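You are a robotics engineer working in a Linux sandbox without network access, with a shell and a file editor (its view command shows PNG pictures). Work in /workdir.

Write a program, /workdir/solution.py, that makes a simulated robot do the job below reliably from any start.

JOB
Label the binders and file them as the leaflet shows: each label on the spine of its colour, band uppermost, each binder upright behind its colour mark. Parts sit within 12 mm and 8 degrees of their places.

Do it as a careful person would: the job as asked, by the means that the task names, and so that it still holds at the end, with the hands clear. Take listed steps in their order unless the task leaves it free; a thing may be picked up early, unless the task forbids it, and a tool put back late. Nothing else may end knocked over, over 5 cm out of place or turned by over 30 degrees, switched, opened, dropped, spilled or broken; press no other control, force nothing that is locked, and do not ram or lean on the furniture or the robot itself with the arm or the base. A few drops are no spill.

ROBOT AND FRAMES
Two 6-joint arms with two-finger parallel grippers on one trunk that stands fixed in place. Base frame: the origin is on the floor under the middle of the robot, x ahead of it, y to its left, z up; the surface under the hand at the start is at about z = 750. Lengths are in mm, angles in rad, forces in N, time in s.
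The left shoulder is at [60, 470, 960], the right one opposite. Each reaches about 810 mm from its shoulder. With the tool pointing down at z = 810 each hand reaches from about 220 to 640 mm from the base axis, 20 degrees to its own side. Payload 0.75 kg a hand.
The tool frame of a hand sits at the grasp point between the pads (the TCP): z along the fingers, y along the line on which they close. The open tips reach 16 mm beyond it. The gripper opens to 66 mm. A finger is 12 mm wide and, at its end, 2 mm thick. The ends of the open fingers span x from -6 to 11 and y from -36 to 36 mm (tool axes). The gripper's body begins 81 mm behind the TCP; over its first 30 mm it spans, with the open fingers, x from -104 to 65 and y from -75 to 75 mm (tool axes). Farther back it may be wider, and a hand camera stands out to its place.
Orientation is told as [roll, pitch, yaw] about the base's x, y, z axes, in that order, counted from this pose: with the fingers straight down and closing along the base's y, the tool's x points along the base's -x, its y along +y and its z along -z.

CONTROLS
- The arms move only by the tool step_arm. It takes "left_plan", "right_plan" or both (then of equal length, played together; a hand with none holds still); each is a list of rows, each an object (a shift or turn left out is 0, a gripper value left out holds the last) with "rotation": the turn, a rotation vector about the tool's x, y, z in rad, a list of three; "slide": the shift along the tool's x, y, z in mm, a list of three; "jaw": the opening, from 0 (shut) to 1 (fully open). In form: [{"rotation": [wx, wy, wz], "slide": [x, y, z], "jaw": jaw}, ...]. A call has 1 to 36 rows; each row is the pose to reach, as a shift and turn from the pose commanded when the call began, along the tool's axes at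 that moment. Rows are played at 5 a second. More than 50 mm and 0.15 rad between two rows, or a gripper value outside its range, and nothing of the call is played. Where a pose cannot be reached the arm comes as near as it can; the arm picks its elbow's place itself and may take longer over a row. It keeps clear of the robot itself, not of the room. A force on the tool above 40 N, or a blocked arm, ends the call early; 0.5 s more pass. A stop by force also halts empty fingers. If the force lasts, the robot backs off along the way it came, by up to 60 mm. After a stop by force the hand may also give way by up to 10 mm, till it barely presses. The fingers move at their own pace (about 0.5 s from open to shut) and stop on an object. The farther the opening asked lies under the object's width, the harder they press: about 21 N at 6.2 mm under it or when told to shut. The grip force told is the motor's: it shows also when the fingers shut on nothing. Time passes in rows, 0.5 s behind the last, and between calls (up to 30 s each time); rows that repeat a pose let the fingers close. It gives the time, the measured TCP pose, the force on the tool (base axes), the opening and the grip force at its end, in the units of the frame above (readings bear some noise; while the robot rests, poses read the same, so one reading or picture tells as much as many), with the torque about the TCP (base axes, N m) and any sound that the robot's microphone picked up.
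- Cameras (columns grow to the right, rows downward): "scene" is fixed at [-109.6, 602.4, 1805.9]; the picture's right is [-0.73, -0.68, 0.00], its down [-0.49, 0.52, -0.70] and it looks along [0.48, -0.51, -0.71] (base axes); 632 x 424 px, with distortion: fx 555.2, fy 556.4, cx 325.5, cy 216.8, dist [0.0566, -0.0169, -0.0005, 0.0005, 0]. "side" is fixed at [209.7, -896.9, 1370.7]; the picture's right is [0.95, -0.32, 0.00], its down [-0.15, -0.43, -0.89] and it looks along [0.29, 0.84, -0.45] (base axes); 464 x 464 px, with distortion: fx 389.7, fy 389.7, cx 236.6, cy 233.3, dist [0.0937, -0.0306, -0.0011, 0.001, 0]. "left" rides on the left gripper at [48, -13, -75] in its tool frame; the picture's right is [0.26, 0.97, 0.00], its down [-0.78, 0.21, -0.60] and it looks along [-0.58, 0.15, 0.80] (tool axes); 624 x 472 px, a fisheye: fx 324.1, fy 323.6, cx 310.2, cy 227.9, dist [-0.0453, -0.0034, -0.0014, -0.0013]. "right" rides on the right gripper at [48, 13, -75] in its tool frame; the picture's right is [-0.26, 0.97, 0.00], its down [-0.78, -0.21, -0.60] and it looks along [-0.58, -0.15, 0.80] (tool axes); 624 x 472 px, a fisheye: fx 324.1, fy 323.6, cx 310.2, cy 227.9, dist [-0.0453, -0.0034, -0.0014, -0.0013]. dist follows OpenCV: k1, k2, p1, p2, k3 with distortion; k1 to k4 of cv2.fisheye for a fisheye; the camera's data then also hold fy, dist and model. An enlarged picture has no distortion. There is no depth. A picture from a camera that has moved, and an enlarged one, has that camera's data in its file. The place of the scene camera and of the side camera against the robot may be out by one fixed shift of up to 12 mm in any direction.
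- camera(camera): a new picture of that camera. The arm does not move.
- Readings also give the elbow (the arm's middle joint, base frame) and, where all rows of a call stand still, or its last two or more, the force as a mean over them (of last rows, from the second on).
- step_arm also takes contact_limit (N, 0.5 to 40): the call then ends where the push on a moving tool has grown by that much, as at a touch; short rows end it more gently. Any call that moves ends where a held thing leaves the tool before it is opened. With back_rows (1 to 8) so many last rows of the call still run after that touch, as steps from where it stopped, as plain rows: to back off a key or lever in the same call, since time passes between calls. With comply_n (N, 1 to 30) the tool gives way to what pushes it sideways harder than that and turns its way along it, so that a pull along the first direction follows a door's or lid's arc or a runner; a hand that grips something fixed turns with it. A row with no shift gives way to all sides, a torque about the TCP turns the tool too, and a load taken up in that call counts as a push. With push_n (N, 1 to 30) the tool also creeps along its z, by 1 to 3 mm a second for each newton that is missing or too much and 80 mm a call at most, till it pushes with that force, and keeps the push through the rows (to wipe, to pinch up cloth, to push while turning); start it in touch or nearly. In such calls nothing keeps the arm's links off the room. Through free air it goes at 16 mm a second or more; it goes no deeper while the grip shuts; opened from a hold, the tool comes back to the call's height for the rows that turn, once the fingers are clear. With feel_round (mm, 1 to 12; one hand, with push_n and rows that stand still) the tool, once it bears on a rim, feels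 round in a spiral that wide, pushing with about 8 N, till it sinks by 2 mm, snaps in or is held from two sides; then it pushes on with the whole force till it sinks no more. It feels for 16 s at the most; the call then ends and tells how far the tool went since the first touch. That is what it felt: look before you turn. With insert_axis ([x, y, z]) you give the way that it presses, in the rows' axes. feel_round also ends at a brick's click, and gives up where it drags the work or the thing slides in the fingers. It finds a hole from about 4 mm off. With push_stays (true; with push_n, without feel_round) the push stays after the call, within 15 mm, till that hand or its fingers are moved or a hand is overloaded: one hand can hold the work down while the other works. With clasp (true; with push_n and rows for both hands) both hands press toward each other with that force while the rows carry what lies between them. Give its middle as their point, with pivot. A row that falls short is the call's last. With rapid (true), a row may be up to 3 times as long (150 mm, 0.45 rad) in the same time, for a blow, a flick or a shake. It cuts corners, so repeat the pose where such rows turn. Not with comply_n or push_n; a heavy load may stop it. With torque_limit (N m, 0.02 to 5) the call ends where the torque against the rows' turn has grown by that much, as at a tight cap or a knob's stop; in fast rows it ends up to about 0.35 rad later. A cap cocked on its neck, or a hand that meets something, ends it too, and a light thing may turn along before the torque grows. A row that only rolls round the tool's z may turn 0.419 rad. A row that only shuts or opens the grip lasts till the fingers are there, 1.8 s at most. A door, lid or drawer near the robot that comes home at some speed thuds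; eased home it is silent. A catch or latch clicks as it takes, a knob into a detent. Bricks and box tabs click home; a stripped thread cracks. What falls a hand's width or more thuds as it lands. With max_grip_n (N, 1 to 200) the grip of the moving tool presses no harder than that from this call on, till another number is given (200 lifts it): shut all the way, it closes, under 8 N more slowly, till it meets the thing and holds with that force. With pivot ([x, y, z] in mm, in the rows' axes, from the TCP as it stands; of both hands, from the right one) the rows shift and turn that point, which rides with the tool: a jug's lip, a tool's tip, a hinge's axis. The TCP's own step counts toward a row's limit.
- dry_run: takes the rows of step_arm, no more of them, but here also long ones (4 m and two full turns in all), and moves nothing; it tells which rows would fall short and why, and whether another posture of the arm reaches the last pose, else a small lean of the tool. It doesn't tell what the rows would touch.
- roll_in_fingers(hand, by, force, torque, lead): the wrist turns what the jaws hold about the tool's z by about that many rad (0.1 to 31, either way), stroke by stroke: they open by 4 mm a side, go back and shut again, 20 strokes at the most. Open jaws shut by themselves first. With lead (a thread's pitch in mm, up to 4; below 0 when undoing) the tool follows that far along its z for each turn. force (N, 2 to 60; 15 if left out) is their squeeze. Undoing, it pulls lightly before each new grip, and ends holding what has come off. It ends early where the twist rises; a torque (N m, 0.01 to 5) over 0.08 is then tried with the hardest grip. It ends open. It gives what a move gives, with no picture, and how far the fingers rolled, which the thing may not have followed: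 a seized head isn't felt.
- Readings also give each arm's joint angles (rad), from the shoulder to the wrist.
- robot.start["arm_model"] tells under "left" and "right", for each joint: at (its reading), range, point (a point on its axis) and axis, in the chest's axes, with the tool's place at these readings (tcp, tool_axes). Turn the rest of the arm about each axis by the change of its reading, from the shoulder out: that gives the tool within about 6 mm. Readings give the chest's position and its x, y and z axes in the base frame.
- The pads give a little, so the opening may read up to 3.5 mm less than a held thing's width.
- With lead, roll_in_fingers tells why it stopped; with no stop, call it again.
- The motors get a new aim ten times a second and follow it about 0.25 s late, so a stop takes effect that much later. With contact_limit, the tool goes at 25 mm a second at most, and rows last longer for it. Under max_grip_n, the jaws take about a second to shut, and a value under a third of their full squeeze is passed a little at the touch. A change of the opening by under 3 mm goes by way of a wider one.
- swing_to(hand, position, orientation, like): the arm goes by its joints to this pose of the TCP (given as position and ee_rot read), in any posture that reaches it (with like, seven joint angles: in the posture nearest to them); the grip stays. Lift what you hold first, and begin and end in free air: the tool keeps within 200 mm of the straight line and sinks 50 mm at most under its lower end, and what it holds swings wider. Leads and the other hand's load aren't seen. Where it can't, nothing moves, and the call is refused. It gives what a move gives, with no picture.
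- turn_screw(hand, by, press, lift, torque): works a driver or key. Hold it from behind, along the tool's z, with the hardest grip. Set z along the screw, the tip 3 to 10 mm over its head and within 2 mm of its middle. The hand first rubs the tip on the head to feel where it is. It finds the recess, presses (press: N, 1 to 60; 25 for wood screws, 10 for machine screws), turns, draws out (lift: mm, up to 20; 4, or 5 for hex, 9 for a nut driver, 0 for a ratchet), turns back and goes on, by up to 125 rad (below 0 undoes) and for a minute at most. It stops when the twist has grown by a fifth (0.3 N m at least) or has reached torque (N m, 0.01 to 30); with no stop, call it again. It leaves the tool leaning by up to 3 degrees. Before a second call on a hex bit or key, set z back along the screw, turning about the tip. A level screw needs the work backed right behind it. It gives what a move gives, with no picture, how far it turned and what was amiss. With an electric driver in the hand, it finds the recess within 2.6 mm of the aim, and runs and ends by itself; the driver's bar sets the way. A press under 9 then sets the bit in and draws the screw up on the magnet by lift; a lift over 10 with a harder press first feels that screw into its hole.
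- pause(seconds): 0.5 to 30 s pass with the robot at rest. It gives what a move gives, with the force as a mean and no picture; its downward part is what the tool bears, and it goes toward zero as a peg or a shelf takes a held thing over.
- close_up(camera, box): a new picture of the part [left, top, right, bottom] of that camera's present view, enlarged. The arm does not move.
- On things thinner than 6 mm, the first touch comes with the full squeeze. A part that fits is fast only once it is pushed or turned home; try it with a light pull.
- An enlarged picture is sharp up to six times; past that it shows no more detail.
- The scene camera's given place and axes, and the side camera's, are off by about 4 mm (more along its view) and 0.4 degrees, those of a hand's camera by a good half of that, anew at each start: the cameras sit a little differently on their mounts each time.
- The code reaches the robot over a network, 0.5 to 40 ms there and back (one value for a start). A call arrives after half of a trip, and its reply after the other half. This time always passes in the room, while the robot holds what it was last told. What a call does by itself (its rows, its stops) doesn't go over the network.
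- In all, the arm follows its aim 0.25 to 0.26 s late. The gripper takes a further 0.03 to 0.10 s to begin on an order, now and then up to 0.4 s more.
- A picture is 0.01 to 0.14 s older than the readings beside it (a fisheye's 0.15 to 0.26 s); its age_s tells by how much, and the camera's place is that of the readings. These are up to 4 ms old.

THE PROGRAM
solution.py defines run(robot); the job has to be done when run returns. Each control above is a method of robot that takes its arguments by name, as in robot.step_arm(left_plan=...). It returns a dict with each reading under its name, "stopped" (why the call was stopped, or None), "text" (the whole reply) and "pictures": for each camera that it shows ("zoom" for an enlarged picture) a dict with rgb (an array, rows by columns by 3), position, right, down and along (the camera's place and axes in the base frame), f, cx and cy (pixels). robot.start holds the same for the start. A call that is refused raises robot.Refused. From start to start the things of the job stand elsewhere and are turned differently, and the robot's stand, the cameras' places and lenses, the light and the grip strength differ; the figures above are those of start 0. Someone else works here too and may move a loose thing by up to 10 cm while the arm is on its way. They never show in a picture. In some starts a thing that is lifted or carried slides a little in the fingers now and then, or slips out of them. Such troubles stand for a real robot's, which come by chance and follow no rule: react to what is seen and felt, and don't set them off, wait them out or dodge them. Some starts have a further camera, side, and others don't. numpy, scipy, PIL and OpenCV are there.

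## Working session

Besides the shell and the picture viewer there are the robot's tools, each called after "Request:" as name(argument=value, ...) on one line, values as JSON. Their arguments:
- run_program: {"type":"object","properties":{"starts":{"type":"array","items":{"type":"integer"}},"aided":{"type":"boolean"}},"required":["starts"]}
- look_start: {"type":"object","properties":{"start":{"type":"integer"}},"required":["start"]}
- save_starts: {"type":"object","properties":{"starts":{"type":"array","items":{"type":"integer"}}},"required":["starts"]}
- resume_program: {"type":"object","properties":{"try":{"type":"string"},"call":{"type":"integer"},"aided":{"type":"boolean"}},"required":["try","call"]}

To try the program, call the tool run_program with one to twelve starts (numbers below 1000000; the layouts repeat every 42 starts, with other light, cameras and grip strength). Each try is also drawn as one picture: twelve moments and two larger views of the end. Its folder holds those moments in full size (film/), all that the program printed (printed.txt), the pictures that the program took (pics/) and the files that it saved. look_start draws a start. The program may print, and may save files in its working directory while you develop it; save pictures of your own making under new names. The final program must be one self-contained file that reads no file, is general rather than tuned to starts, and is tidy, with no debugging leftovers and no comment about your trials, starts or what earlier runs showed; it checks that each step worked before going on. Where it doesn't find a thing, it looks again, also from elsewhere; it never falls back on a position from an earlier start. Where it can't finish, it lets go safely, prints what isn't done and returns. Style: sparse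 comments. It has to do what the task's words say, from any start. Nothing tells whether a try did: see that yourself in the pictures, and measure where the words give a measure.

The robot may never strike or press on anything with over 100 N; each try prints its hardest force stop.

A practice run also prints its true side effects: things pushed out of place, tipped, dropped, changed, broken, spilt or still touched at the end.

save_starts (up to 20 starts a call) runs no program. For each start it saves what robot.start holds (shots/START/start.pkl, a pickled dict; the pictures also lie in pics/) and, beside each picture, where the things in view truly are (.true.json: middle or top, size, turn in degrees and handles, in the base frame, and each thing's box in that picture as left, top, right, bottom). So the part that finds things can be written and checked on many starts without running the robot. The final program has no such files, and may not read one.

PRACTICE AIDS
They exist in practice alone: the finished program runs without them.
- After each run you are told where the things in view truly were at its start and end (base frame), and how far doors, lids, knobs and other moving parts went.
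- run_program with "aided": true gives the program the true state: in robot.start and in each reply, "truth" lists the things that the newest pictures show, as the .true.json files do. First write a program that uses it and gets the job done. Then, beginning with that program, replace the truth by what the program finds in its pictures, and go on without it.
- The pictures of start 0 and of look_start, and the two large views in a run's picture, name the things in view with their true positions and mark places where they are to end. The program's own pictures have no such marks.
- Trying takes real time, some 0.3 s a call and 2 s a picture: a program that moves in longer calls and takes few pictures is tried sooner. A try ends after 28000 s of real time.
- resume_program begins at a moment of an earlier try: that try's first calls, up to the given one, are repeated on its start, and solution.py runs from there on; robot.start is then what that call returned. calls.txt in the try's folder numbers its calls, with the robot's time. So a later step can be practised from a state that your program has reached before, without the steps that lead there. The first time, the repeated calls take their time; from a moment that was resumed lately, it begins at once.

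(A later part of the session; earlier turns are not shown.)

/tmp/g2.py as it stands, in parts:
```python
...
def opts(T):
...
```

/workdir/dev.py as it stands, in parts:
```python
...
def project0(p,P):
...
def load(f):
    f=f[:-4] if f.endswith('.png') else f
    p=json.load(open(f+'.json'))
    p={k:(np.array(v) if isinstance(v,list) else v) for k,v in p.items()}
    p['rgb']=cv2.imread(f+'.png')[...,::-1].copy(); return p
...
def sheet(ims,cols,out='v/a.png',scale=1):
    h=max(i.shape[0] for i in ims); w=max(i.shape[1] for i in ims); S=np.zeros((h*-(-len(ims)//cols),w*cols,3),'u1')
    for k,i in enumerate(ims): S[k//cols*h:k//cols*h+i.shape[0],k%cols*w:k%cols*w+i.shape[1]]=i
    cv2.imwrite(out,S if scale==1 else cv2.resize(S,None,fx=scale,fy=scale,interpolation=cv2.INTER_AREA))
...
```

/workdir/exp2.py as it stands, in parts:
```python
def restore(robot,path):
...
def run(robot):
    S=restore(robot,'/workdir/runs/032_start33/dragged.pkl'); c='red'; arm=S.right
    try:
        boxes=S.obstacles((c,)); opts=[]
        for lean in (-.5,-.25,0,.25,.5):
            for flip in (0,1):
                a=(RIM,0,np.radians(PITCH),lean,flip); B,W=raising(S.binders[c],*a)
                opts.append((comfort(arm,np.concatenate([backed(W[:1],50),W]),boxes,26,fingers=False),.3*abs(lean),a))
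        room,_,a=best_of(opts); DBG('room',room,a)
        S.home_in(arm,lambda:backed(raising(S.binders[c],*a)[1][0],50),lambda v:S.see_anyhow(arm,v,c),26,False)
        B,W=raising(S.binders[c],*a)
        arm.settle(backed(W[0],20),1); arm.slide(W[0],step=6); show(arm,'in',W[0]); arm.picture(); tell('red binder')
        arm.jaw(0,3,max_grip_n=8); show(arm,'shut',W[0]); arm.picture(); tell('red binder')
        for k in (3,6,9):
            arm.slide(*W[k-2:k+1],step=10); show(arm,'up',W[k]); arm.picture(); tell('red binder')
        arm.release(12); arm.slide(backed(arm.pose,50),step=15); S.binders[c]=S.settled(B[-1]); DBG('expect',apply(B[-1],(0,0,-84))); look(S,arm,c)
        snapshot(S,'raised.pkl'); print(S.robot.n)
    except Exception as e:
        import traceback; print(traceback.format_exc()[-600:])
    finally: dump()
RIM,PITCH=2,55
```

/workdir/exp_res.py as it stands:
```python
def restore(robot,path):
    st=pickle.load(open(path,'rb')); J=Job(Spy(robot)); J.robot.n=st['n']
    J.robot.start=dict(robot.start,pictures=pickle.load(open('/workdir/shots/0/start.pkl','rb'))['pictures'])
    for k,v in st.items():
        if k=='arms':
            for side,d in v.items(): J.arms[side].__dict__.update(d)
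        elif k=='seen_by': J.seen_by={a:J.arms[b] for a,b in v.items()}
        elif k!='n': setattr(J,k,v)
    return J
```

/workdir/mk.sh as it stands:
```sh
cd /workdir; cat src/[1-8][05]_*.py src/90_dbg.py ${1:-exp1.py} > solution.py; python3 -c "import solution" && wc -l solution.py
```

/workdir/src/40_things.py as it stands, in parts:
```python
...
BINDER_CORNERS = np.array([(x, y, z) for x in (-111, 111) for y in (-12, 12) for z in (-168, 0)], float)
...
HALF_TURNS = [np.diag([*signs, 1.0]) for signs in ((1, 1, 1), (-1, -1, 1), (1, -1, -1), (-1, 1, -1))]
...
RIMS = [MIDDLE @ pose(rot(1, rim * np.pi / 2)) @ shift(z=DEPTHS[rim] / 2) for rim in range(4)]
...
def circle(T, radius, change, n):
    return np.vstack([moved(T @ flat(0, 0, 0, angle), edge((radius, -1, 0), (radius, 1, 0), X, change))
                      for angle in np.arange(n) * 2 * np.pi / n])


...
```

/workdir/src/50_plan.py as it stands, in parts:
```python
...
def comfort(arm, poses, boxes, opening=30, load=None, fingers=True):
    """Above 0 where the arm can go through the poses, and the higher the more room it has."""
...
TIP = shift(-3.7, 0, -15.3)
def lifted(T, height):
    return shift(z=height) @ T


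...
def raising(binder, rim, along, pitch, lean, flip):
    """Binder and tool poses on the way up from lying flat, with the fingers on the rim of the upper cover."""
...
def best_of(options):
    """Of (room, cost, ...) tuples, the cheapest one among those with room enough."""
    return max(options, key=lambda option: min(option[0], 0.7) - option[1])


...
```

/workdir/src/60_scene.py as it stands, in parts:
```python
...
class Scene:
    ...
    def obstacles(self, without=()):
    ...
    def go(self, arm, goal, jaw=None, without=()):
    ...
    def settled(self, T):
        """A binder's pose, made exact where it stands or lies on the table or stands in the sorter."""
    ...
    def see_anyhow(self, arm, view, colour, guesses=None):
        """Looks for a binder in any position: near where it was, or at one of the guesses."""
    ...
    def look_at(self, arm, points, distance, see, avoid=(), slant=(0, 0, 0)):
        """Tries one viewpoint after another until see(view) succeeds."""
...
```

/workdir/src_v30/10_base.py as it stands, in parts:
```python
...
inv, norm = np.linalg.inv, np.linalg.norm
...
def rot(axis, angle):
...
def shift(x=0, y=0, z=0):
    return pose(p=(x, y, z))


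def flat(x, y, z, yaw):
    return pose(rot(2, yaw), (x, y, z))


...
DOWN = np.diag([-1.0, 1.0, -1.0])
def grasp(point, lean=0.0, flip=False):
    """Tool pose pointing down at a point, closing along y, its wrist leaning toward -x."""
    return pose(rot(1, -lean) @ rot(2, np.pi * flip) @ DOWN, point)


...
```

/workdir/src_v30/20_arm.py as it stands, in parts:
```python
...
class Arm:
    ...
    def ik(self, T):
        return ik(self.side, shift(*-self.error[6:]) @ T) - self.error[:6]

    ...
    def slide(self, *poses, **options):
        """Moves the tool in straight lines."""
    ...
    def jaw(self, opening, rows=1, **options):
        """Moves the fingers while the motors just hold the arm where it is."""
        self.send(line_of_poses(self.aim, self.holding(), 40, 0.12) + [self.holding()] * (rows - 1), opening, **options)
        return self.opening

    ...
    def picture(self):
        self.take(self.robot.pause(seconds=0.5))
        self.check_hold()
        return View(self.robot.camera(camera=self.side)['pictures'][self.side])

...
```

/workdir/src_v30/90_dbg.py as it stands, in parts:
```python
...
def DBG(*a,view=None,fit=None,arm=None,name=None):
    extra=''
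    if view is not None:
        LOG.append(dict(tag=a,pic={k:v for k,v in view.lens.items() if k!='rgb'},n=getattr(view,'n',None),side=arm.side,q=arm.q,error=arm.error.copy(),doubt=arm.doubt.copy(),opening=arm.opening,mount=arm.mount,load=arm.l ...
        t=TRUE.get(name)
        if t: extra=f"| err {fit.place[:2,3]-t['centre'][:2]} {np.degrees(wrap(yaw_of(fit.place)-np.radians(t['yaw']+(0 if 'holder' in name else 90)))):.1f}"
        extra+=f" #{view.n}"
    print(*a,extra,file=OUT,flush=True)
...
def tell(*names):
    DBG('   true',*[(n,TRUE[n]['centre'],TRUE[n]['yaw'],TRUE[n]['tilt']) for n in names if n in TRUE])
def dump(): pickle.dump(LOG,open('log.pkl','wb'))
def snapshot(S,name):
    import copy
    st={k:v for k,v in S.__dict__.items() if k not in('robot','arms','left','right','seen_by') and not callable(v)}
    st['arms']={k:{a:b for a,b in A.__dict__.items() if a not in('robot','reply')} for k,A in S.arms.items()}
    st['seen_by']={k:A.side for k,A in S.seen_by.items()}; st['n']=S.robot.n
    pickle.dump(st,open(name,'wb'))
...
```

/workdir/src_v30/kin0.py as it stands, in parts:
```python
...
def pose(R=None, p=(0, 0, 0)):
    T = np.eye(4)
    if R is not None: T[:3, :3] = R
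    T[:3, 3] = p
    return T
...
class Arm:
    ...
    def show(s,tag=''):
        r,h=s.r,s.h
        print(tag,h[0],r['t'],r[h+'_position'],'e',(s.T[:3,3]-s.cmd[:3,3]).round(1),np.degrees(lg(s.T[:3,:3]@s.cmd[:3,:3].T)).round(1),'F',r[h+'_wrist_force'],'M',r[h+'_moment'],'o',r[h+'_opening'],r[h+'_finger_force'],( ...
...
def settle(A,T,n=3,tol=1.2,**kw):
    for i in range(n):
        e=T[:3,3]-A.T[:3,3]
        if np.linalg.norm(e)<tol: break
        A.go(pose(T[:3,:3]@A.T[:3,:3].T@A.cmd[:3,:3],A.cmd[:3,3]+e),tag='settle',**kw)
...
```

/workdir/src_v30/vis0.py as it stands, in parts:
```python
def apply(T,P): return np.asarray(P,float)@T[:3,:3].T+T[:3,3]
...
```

```bash
cd /workdir; cut -c1-200 runs/033_start33/dbg.txt
```

```text
room 0.6858194948866929 (2, 0, np.float64(0.9599310885968813), 0.25, 0) 
anyhow red 75 0.94 0 [70, 61, 36, 33] [ 312.4 -162.6  760.9] [  0. 100.   0.]  #74
  home 1.8 0.3 
in r 111.9 [ 400.7 -149.6  778.2] e [ 2.7 -0.7  2.3] 0.3 F [7.3 2.9 2.9] o 26.2 1.3   
   true ('red binder', [314.0, -159.0, 761.0], -173.0, 90) 
shut r 114.1 [ 399.1 -149.   780.4] e [ 1.1 -0.2  4.6] 0.5 F [1.9 0.9 2.6] o 16.6 2.6   
   true ('red binder', [316.0, -158.0, 761.0], -175.0, 90) 
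up r 117.7 [ 364.9 -154.1  857.2] e [-0.   0.2  0.3] 0.3 F [10.   4.8 -3.9] o 0.0 0.5   
   true ('red binder', [311.0, -159.0, 761.0], -163.0, 90) 
up r 121.2 [ 295.7 -164.9  910.2] e [-0.3  0.6 -0.4] 0.4 F [ 6.8  4.5 -2.4] o 0.0 1.0   
   true ('red binder', [311.0, -159.0, 761.0], -163.0, 90) 
up r 124.8 [ 208.1 -178.9  923.3] e [0.3 1.  0.6] 0.4 F [ 5.2  4.6 -0.4] o 0.0 0.6   
   true ('red binder', [311.0, -159.0, 761.0], -163.0, 90) 
expect [ 218.6 -177.9  834. ] 
anyhow red 62 0.25 1 [15, 16, 5, 4] [ 212.8 -179.6  834. ] [   0.    -0.1 -100. ]  #98
anyhow red 143 0.46 1 [65, 68, 65, 61] [ 237.9 -162.4  834. ] [   0.1    0.  -100. ]  #101
anyhow red 20 0.05 0 [1, 1, 1, 1] [ 220.3 -176.8  834. ] [  -0.    0. -100.]  #104
   true ('red binder', [311.0, -159.0, 761.0], -163.0, 90) 
```

```bash
cd /workdir; ls runs/033_start33/pics; python3 -c "
import cv2,glob,numpy as np
f=sorted(glob.glob('runs/033_start33/pics/*.png')); f=[x for x in f if '000_' not in x]
cv2.imwrite('v/a.png',np.hstack([cv2.resize(cv2.imread(x)[110:370,150:470],None,fx=2,fy=2,interpolation=cv2.INTER_CUBIC) for x in f[1:3]]))"
```

```text
089_right.json
089_right.png
093_right.json
093_right.png
101_right.json
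101_right.png
104_right.json
104_right.png
108_right.json
108_right.png
111_right.json
111_right.png
115_right.json
115_right.png
120_right.json
120_right.png
124_right.json
124_right.png
127_right.json
127_right.png
```

View /workdir/v/a.png

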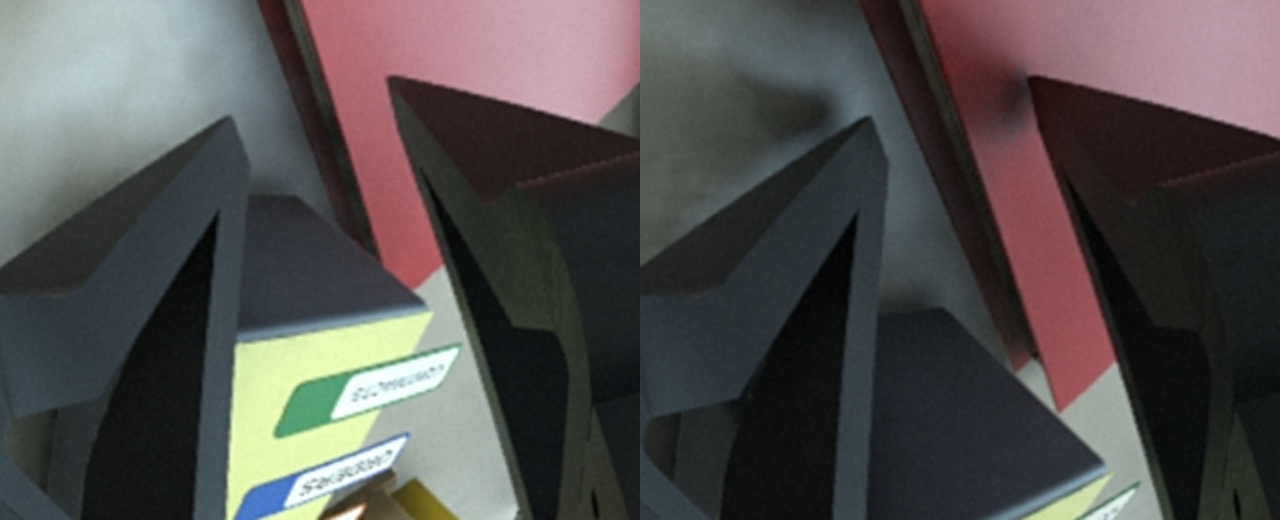

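```bash
cd /workdir; python3 -c "
import cv2,glob,numpy as np
f=sorted(glob.glob('runs/033_start33/pics/*.png')); f=[x for x in f if '000_' not in x]
im=cv2.imread(f[3])[110:310,220:440]; im=(255*(im/255)**.6).astype('u1')
cv2.imwrite('v/a.png',cv2.resize(im,None,fx=3,fy=3,interpolation=cv2.INTER_CUBIC))"
```

```text
(no output)
```

View /workdir/v/a.png

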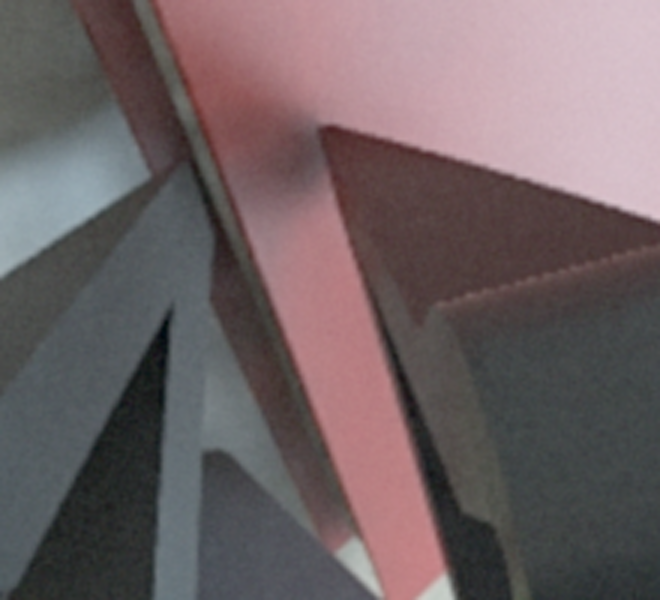

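```bash
cd /workdir; python3 - <<'EOF'
s=open('exp2.py').read()
i=s.index("        B,W=raising(S.binders[c],*a)\n        arm.settle"); j=s.index("        snapshot(S,'raised")
s=s[:i]+'''        B,W=raising(S.binders[c],*a); F=S.binders[c]@RIMS[RIM]@HALF_TURNS[int(S.binders[c][2,1]<0)]
        R=pose(W[0][:3,:3]); low=np.array([3.7,20*-np.sign(R[2,1]),15.3])
        def tool(y,z): return shift(*apply(F,(0,y,z))-R[:3,:3]@low)@R
        arm.jaw(40); arm.settle(tool(25,12),2); arm.settle(tool(-1,10),1); arm.slide(tool(-1,-16),step=5); show(arm,'in',tool(-1,-16)); arm.picture(); tell('red binder')
        DBG('tip',apply(inv(F)@arm.pose,low))
        for h,z in ((10,-24),(25,-33),(50,-48)):
            arm.slide(tool(h,z),step=5); show(arm,'up',tool(h,z)); arm.picture(); tell('red binder')
'''+s[j:]
open('exp2.py','w').write(s)
EOF
bash mk.sh exp2.py
```

```text
1961 solution.py
```

Request:
resume_program(try="032_start33", call=71, aided=true)

```text
start 33: the program ran to its end; ended at 123 s after 23 calls; force stops 0; side effects: none; picture: runs/034_start33/film.png
truly, at the start (base frame, mm): binder holder middle [602.0, -410.0, 845.0], turned -121.0 degrees; red binder middle [487.0, 256.0, 842.0], turned -101.0 degrees; red spine label middle [503.0, 42.0, 810.0], turned -126.0 degrees; blue binder middle [513.0, 386.0, 842.0], turned -101.0 degrees; blue spine label middle [439.0, -46.0, 810.0], turned -126.0 degrees; yellow binder middle [470.0, 170.0, 842.0], turned -101.0 degrees; yellow spine label middle [524.0, 71.0, 810.0], turned -126.0 degrees; green binder middle [504.0, 343.0, 842.0], turned -101.0 degrees; green spine label middle [418.0, -75.0, 810.0], turned -126.0 degrees; purple binder middle [478.0, 213.0, 842.0], turned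 -101.0 degrees; purple spine label middle [482.0, 13.0, 810.0], turned -126.0 degrees; orange binder middle [496.0, 299.0, 842.0], turned -101.0 degrees; orange spine label middle [461.0, -17.0, 810.0], turned -126.0 degrees; label block middle [492.0, -17.0, 780.0], turned -126.0 degrees; leaflet middle [689.0, -43.0, 889.0], turned -87.0 degrees; slotted sorter middle [491.0, 278.0, 775.0], turned -101.0 degrees
truly, at the end (base frame, mm): binder holder middle [602.0, -410.0, 845.0], turned -121.0 degrees; red binder middle [287.0, -162.0, 761.0], turned 96.0 degrees; red spine label middle [503.0, 42.0, 810.0], turned -126.0 degrees; blue binder middle [513.0, 386.0, 842.0], turned -101.0 degrees; blue spine label middle [440.0, -46.0, 810.0], turned -126.0 degrees; yellow binder middle [472.0, 170.0, 842.0], turned -102.0 degrees; yellow spine label middle [524.0, 71.0, 810.0], turned -126.0 degrees; green binder middle [504.0, 343.0, 842.0], turned -101.0 degrees; green spine label middle [419.0, -75.0, 810.0], turned -126.0 degrees; purple binder middle [478.0, 213.0, 842.0], turned -101.0 degrees; purple spine label middle [482.0, 13.0, 810.0], turned -126.0 degrees; orange binder middle [496.0, 299.0, 842.0], turned -101.0 degrees; orange spine label middle [461.0, -17.0, 810.0], turned -126.0 degrees; label block middle [492.0, -17.0, 780.0], turned -126.0 degrees; leaflet middle [689.0, -43.0, 889.0], turned -87.0 degrees; lower shell middle [460.0, 553.0, 760.0], turned -90.0 degrees
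94
```

```bash
cd /workdir; cut -c1-200 runs/034_start33/dbg.txt;  python3 -c "
import cv2,glob,numpy as np
f=sorted(glob.glob('runs/034_start33/pics/*.png')); f=[x for x in f if '000_' not in x]
cv2.imwrite('v/a.png',np.hstack([cv2.resize((255*(cv2.imread(x)[110:310,190:400]/255)**.6).astype('u1'),None,fx=2,fy=2,interpolation=cv2.INTER_CUBIC) for x in f[2:5]]))"
```

```text
room 0.6858194948866929 (2, 0, np.float64(0.9599310885968813), 0.25, 0) 
anyhow red 76 0.95 0 [72, 61, 34, 39] [ 312.5 -162.7  761. ] [  0. 100.   0.]  #74
  home 1.8 0.3 
in r 114.8 [ 372.7 -153.9  781.7] e [ 0.2 -0.7 -2.7] 0.5 F [10.6  5.  -5. ] o 40.0 0.7   
   true ('red binder', [299.0, -160.0, 761.0], 5.0, 90) 
tip [ -0.8  -3.6 -16.2] 
up r 117.0 [ 364.7 -155.5  792.5] e [ 0.2 -1.1 -2.8] 0.4 F [ 8.5  4.9 -4.7] o 40.0 0.0   
   true ('red binder', [291.0, -161.0, 761.0], 3.0, 90) 
up r 119.4 [ 354.8 -156.9  808.2] e [-0.8 -1.  -2.1] 0.5 F [ 8.4  4.1 -4.3] o 40.0 0.1   
   true ('red binder', [287.0, -162.0, 761.0], 96.0, 90) 
up r 122.2 [ 340.1 -158.7  833.2] e [-0.7 -0.4 -2.2] 0.6 F [ 9.3  4.4 -3.7] o 40.0 0.1   
   true ('red binder', [287.0, -162.0, 761.0], 96.0, 90) 
```

View /workdir/v/a.png

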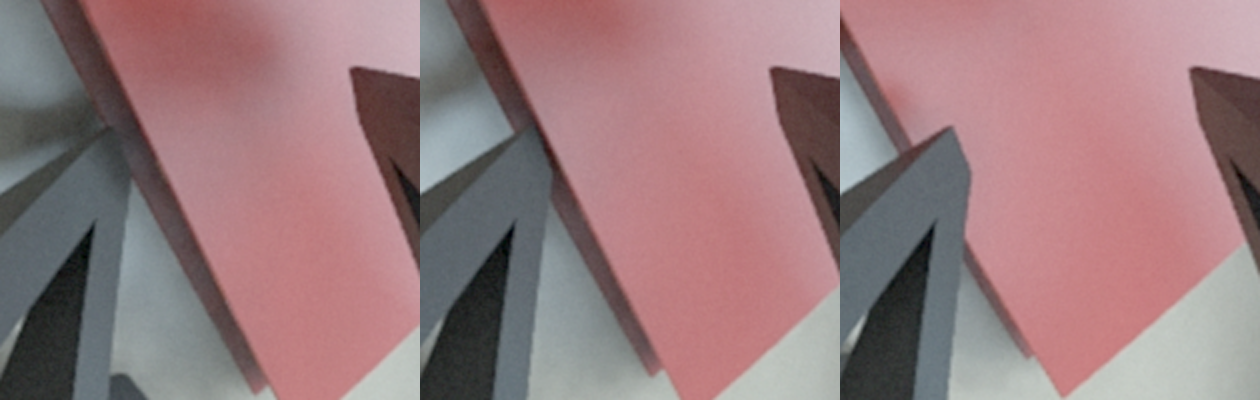

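```bash
cd /workdir; cat exp_res.py > exp2.py; cat >> exp2.py <<'EOF'
def look(S,arm,c):
    pts=apply(S.binders[c],BINDER_CORNERS*(1.1,1,1))
    r=S.look_at(arm,pts,330,lambda v:S.see_anyhow(arm,v,c)); tell(c+' binder'); return r
def run(robot):
    S=restore(robot,'/workdir/runs/032_start33/dragged.pkl'); c='red'; arm=S.right
    try:
        a=apply(S.binders[c],(0,0,-84))+11*Z; b=np.array([182+84-8,a[1]-10,a[2]]); opts=[]
        for yaw in np.radians(range(-180,180,30)):
            G=flat(0,0,0,yaw)@grasp((0,0,0))@TIP
            opts.append((comfort(arm,[lifted(shift(*a)@G,50),shift(*a)@G,shift(*b)@G],S.obstacles((c,)),0,fingers=False),.05*np.abs(arm.ik(shift(*a)@G)-arm.q).max(),G))
        room,_,G=best_of(opts)
        S.go(arm,lifted(shift(*a)@G,40),0); arm.settle(lifted(shift(*a)@G,8),2); arm.slide(lifted(shift(*a)@G,-5),step=5); show(arm,'pressed',shift(*a)@G)
        arm.slide(lifted(shift(*b)@G,-5),step=8); show(arm,'dragged',shift(*b)@G); arm.slide(lifted(arm.pose,50),step=15)
        S.binders[c]=shift(*(b+(8,0,0)-a))@S.binders[c]; look(S,arm,c)
        M=apply(S.binders[c],(0,0,-84)); wall=M[0]-84; DBG('wall',wall)
        def path(yaw,lean):
            out=[]
            for t,r in [(0,168+25),(0,168+8)]+[(t,168-7) for t in np.radians(range(0,93,4))]:
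                p=np.array([wall+22*np.sin(t)+r*np.cos(t)-9*np.sin(t),M[1],750+r*np.sin(t)+9*np.cos(t)])
                out.append(pose(rot(1,lean*max(0,1-t))@rot(2,yaw)@DOWN,p)@TIP)
            return np.array(out)
        room,_,W=best_of((comfort(arm,path(y,l),S.obstacles((c,)),0,fingers=False),abs(l-.55)+.2*abs(np.sin(y)),path(y,l)) for y in np.radians(range(-180,180,30)) for l in (.3,.55))
        DBG('room',room,W[0][:3,:3])
        S.go(arm,lifted(W[0],45)); arm.settle(W[0],1.5); arm.slide(W[1],W[2],step=5); show(arm,'in',W[2])
        for k in (7,14,20,25):
            arm.slide(*W[last+1 if k>7 else 3:k+1],step=8); last=k; show(arm,'up',W[k]); arm.picture(); tell('red binder')
        arm.slide(lifted(arm.pose,50),step=15)
        S.binders[c]=S.settled(shift(wall+22,0,750)@pose(rot(1,-np.pi/2))@shift(-wall,0,-750)@S.binders[c]); DBG('expect',apply(S.binders[c],(0,0,-84))); look(S,arm,c)
        snapshot(S,'raised.pkl'); print(S.robot.n)
    except Exception as e:
        import traceback; print(traceback.format_exc()[-600:])
    finally: dump()
EOF
bash mk.sh exp2.py
```

```text
1968 solution.py
```

Request:
resume_program(try="032_start33", call=71, aided=true)

```text
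start 33: the program ran to its end; ended at 137 s after 31 calls; force stops 0; side effects: none; picture: runs/035_start33/film.png
truly, at the start (base frame, mm): binder holder middle [602.0, -410.0, 845.0], turned -121.0 degrees; red binder middle [487.0, 256.0, 842.0], turned -101.0 degrees; red spine label middle [503.0, 42.0, 810.0], turned -126.0 degrees; blue binder middle [513.0, 386.0, 842.0], turned -101.0 degrees; blue spine label middle [439.0, -46.0, 810.0], turned -126.0 degrees; yellow binder middle [470.0, 170.0, 842.0], turned -101.0 degrees; yellow spine label middle [524.0, 71.0, 810.0], turned -126.0 degrees; green binder middle [504.0, 343.0, 842.0], turned -101.0 degrees; green spine label middle [418.0, -75.0, 810.0], turned -126.0 degrees; purple binder middle [478.0, 213.0, 842.0], turned -101.0 degrees; purple spine label middle [482.0, 13.0, 810.0], turned -126.0 degrees; orange binder middle [496.0, 299.0, 842.0], turned -101.0 degrees; orange spine label middle [461.0, -17.0, 810.0], turned -126.0 degrees; label block middle [492.0, -17.0, 780.0], turned -126.0 degrees; leaflet middle [689.0, -43.0, 889.0], turned -87.0 degrees; slotted sorter middle [491.0, 278.0, 775.0], turned -101.0 degrees
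truly, at the end (base frame, mm): binder holder middle [602.0, -410.0, 845.0], turned -121.0 degrees; red binder middle [251.0, -167.0, 761.0], turned -146.0 degrees; red spine label middle [503.0, 42.0, 810.0], turned -126.0 degrees; blue binder middle [513.0, 386.0, 842.0], turned -101.0 degrees; blue spine label middle [440.0, -46.0, 810.0], turned -126.0 degrees; yellow binder middle [472.0, 170.0, 842.0], turned -102.0 degrees; yellow spine label middle [524.0, 71.0, 810.0], turned -126.0 degrees; green binder middle [504.0, 343.0, 842.0], turned -101.0 degrees; green spine label middle [419.0, -75.0, 810.0], turned -126.0 degrees; purple binder middle [478.0, 213.0, 842.0], turned -101.0 degrees; purple spine label middle [482.0, 13.0, 810.0], turned -126.0 degrees; orange binder middle [496.0, 299.0, 842.0], turned -101.0 degrees; orange spine label middle [461.0, -17.0, 810.0], turned -126.0 degrees; label block middle [492.0, -17.0, 780.0], turned -126.0 degrees
File "solution.py", line 706, in whole_edges
    parts = [binder_edges(colour, eye, labelled=labelled)]
             ~~~~~~~~~~~~^^^^^^^^^^^^^^^^^^^^^^^^^^^^^^^^
  File "solution.py", line 683, in binder_edges
    return np.vstack(parts)
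           ~~~~~~~~~^^^^^^^
    return _nx.concatenate(arrs, 0, dtype=dtype, casting=casting)
           ~~~~~~~~~~~~~~~^^^^^^^^^^^^^^^^^^^^^^^^^^^^^^^^^^^^^^^
ValueError: need at least one array to concatenate
```

```bash
cd /workdir; cut -c1-200 runs/035_start33/dbg.txt
```

```text
pressed r 106.7 [ 314.4 -161.2  787.5] e [1.3 1.3 0.2] 0.5 F [-0.2 -2.1 13.3] o 0.0 17.8   
dragged r 108.8 [ 266.7 -168.6  787.9] e [5.5 3.9 0.6] 1.3 F [5.4 3.3 4.2] o 0.0 18.5   
anyhow red 129 0.88 0 [113, 103, 106, 96] [ 262.7 -168.8  761.1] [  0. 100.  -0.]  #81
   true ('red binder', [266.0, -166.0, 761.0], -171.0, 90) 
wall 178.7433585859073 
room 1.0 [[-1.   0.  -0.3]
 [ 0.   1.   0. ]
 [ 0.3  0.  -1. ]] 
in r 120.1 [ 349.2 -171.5  770.3] e [ 1.4 -2.6 -2.3] 0.6 F [ 7.8  4.4 -4.6] o 65.9 0.1   
up r 122.0 [ 342.3 -171.3  825.3] e [ 1.2 -2.5 -2.5] 0.6 F [ 7.4  4.7 -4.2] o 65.9 0.0   
   true ('red binder', [251.0, -167.0, 761.0], -146.0, 90) 
up r 125.6 [ 302.7 -170.7  888.9] e [ 2.1 -1.8 -1.8] 0.4 F [ 6.   5.1 -1.5] o 65.9 0.1   
   true ('red binder', [251.0, -167.0, 761.0], -146.0, 90) 
up r 129.0 [ 246.8 -170.9  918.9] e [ 2.3 -2.1 -2.3] 0.5 F [ 5.1  6.5 -1.9] o 65.9 0.0   
   true ('red binder', [251.0, -167.0, 761.0], -146.0, 90) 
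up r 132.0 [ 191.8 -169.7  924.4] e [ 1.9 -0.8 -1.4] 0.3 F [ 3.5  6.  -0.5] o 65.9 0.0   
   true ('red binder', [251.0, -167.0, 761.0], -146.0, 90) 
expect [ 189.7 -168.8  834. ] 
```

```bash
cd /workdir; python3 -c "
import cv2,glob,numpy as np
f=sorted(glob.glob('runs/035_start33/pics/*.png')); f=[x for x in f if '000_' not in x]; print(f)
a=[(255*(cv2.imread(x)/255)**.6).astype('u1') for x in (f[2],f[-1])]
cv2.imwrite('v/a.png',np.hstack(a))"; ls runs/035_start33/film shots/33/pics
```

```text
['runs/035_start33/pics/090_right.png', 'runs/035_start33/pics/102_right.png', 'runs/035_start33/pics/111_right.png', 'runs/035_start33/pics/115_right.png', 'runs/035_start33/pics/118_right.png', 'runs/035_start33/pics/121_right.png', 'runs/035_start33/pics/126_right.png']
runs/035_start33/film:
00_101s.png
01_107s.png
02_107s.png
03_113s.png
04_113s.png
05_120s.png
06_120s.png
07_127s.png
08_127s.png
09_134s.png
10_134s.png
11_137s.png

shots/33/pics:
000_left.json
000_left.png
000_left.true.json
000_right.json
000_right.png
000_right.true.json
000_scene.json
000_scene.png
000_scene.true.json
000_side.json
000_side.png
000_side.true.json
```

View /workdir/v/a.png

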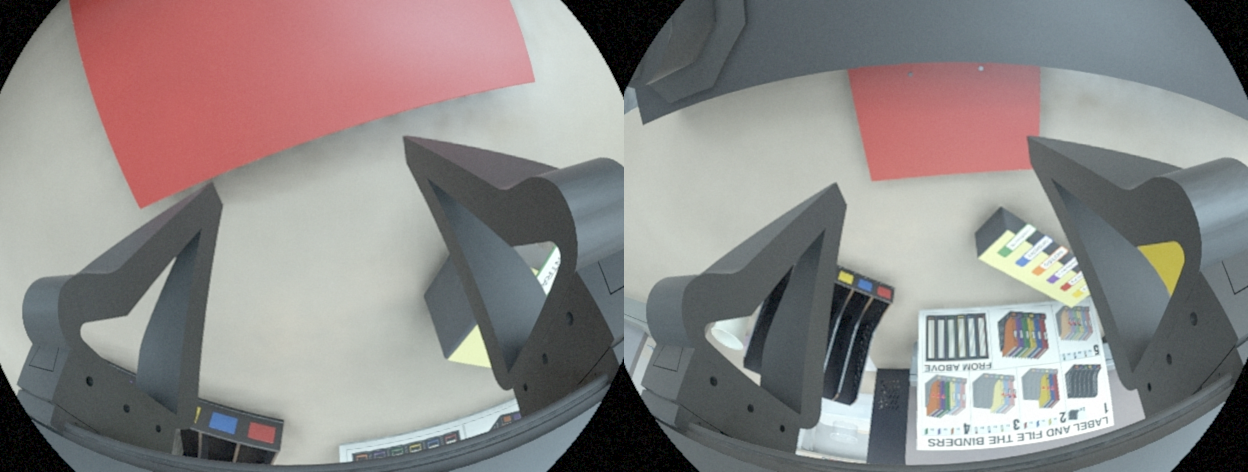

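```bash
cd /workdir; cat > /tmp/p.py <<'EOF'
exec(open('/workdir/dev.py').read())
ims=[]
for s in (33,0,5):
    f=f'shots/{s}/pics/000_side.png'
    if not os.path.exists(f): continue
    p=load(f); im=(255*(p['rgb'][...,::-1]/255)**.6).astype('u1'); im=cv2.resize(im,None,fx=2,fy=2,interpolation=cv2.INTER_CUBIC)
    for x,z,c in ((182,835,(0,0,255)),(182,750,(0,255,0))):
        for u in project0(p,np.array([(x,y,z) for y in range(-650,651,50)],float)): cv2.circle(im,tuple((u*2+1).astype(int)),2,c,-1)
    ims.append(im[250:850,:640]); print(s,p['position'])
sheet(ims[:2],2)
EOF
python3 /tmp/p.py
```

```text
33 [ -47.3 -865.3 1212.3]
0 [ 209.7 -896.9 1370.7]
5 [ -46.  -874.9 1304.7]
```

View /workdir/v/a.png

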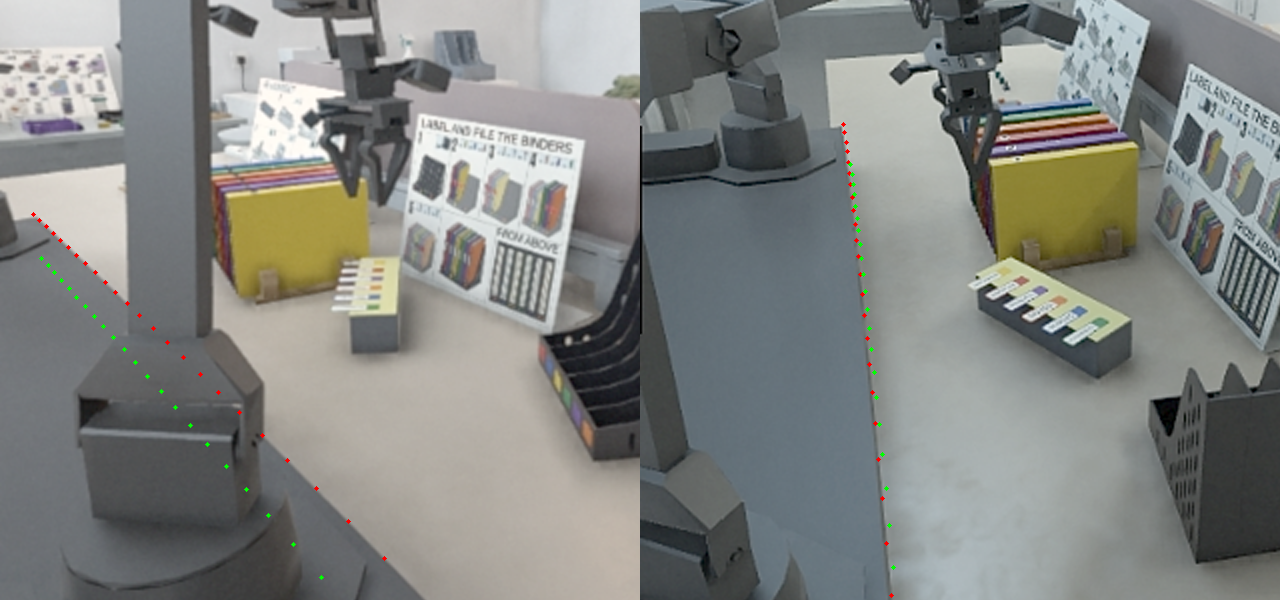

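```bash
cd /workdir; cat > /tmp/p.py <<'EOF'
exec(open('/workdir/dev.py').read())
best=[]
for s in range(40):
    f=f'shots/{s}/pics/000_scene.png'
    if os.path.exists(f): best.append((load(f)['position'][0],s))
print(sorted(best)[-5:]); ims=[]
for s in (33,sorted(best)[-1][1]):
    p=load(f'shots/{s}/pics/000_scene.png'); im=(255*(p['rgb'][...,::-1]/255)**.55).astype('u1'); im=cv2.resize(im,None,fx=2,fy=2,interpolation=cv2.INTER_CUBIC)
    for x,z,c in ((182,835,(0,0,255)),(182,750,(0,255,0))):
        for u in project0(p,np.array([(x,y,z) for y in range(-650,651,50)],float)): cv2.circle(im,tuple((u*2+1).astype(int)),2,c,-1)
    u=(project0(p,np.array([182,-300,800.]))[0]*2).astype(int); x,y=np.clip(u[0]-320,0,im.shape[1]-640),np.clip(u[1]-250,0,im.shape[0]-500)
    ims.append(im[y:y+500,x:x+640]); print(s,p['position'])
sheet(ims[:2],2)
EOF
python3 /tmp/p.py
```

```text
[(np.float64(1124.2), 39), (np.float64(1183.2), 13), (np.float64(1240.2), 38), (np.float64(1266.5), 27), (np.float64(1409.1), 11)]
33 [ 857.2  651.1 1539.8]
11 [1409.1 -626.1 2300.4]
```

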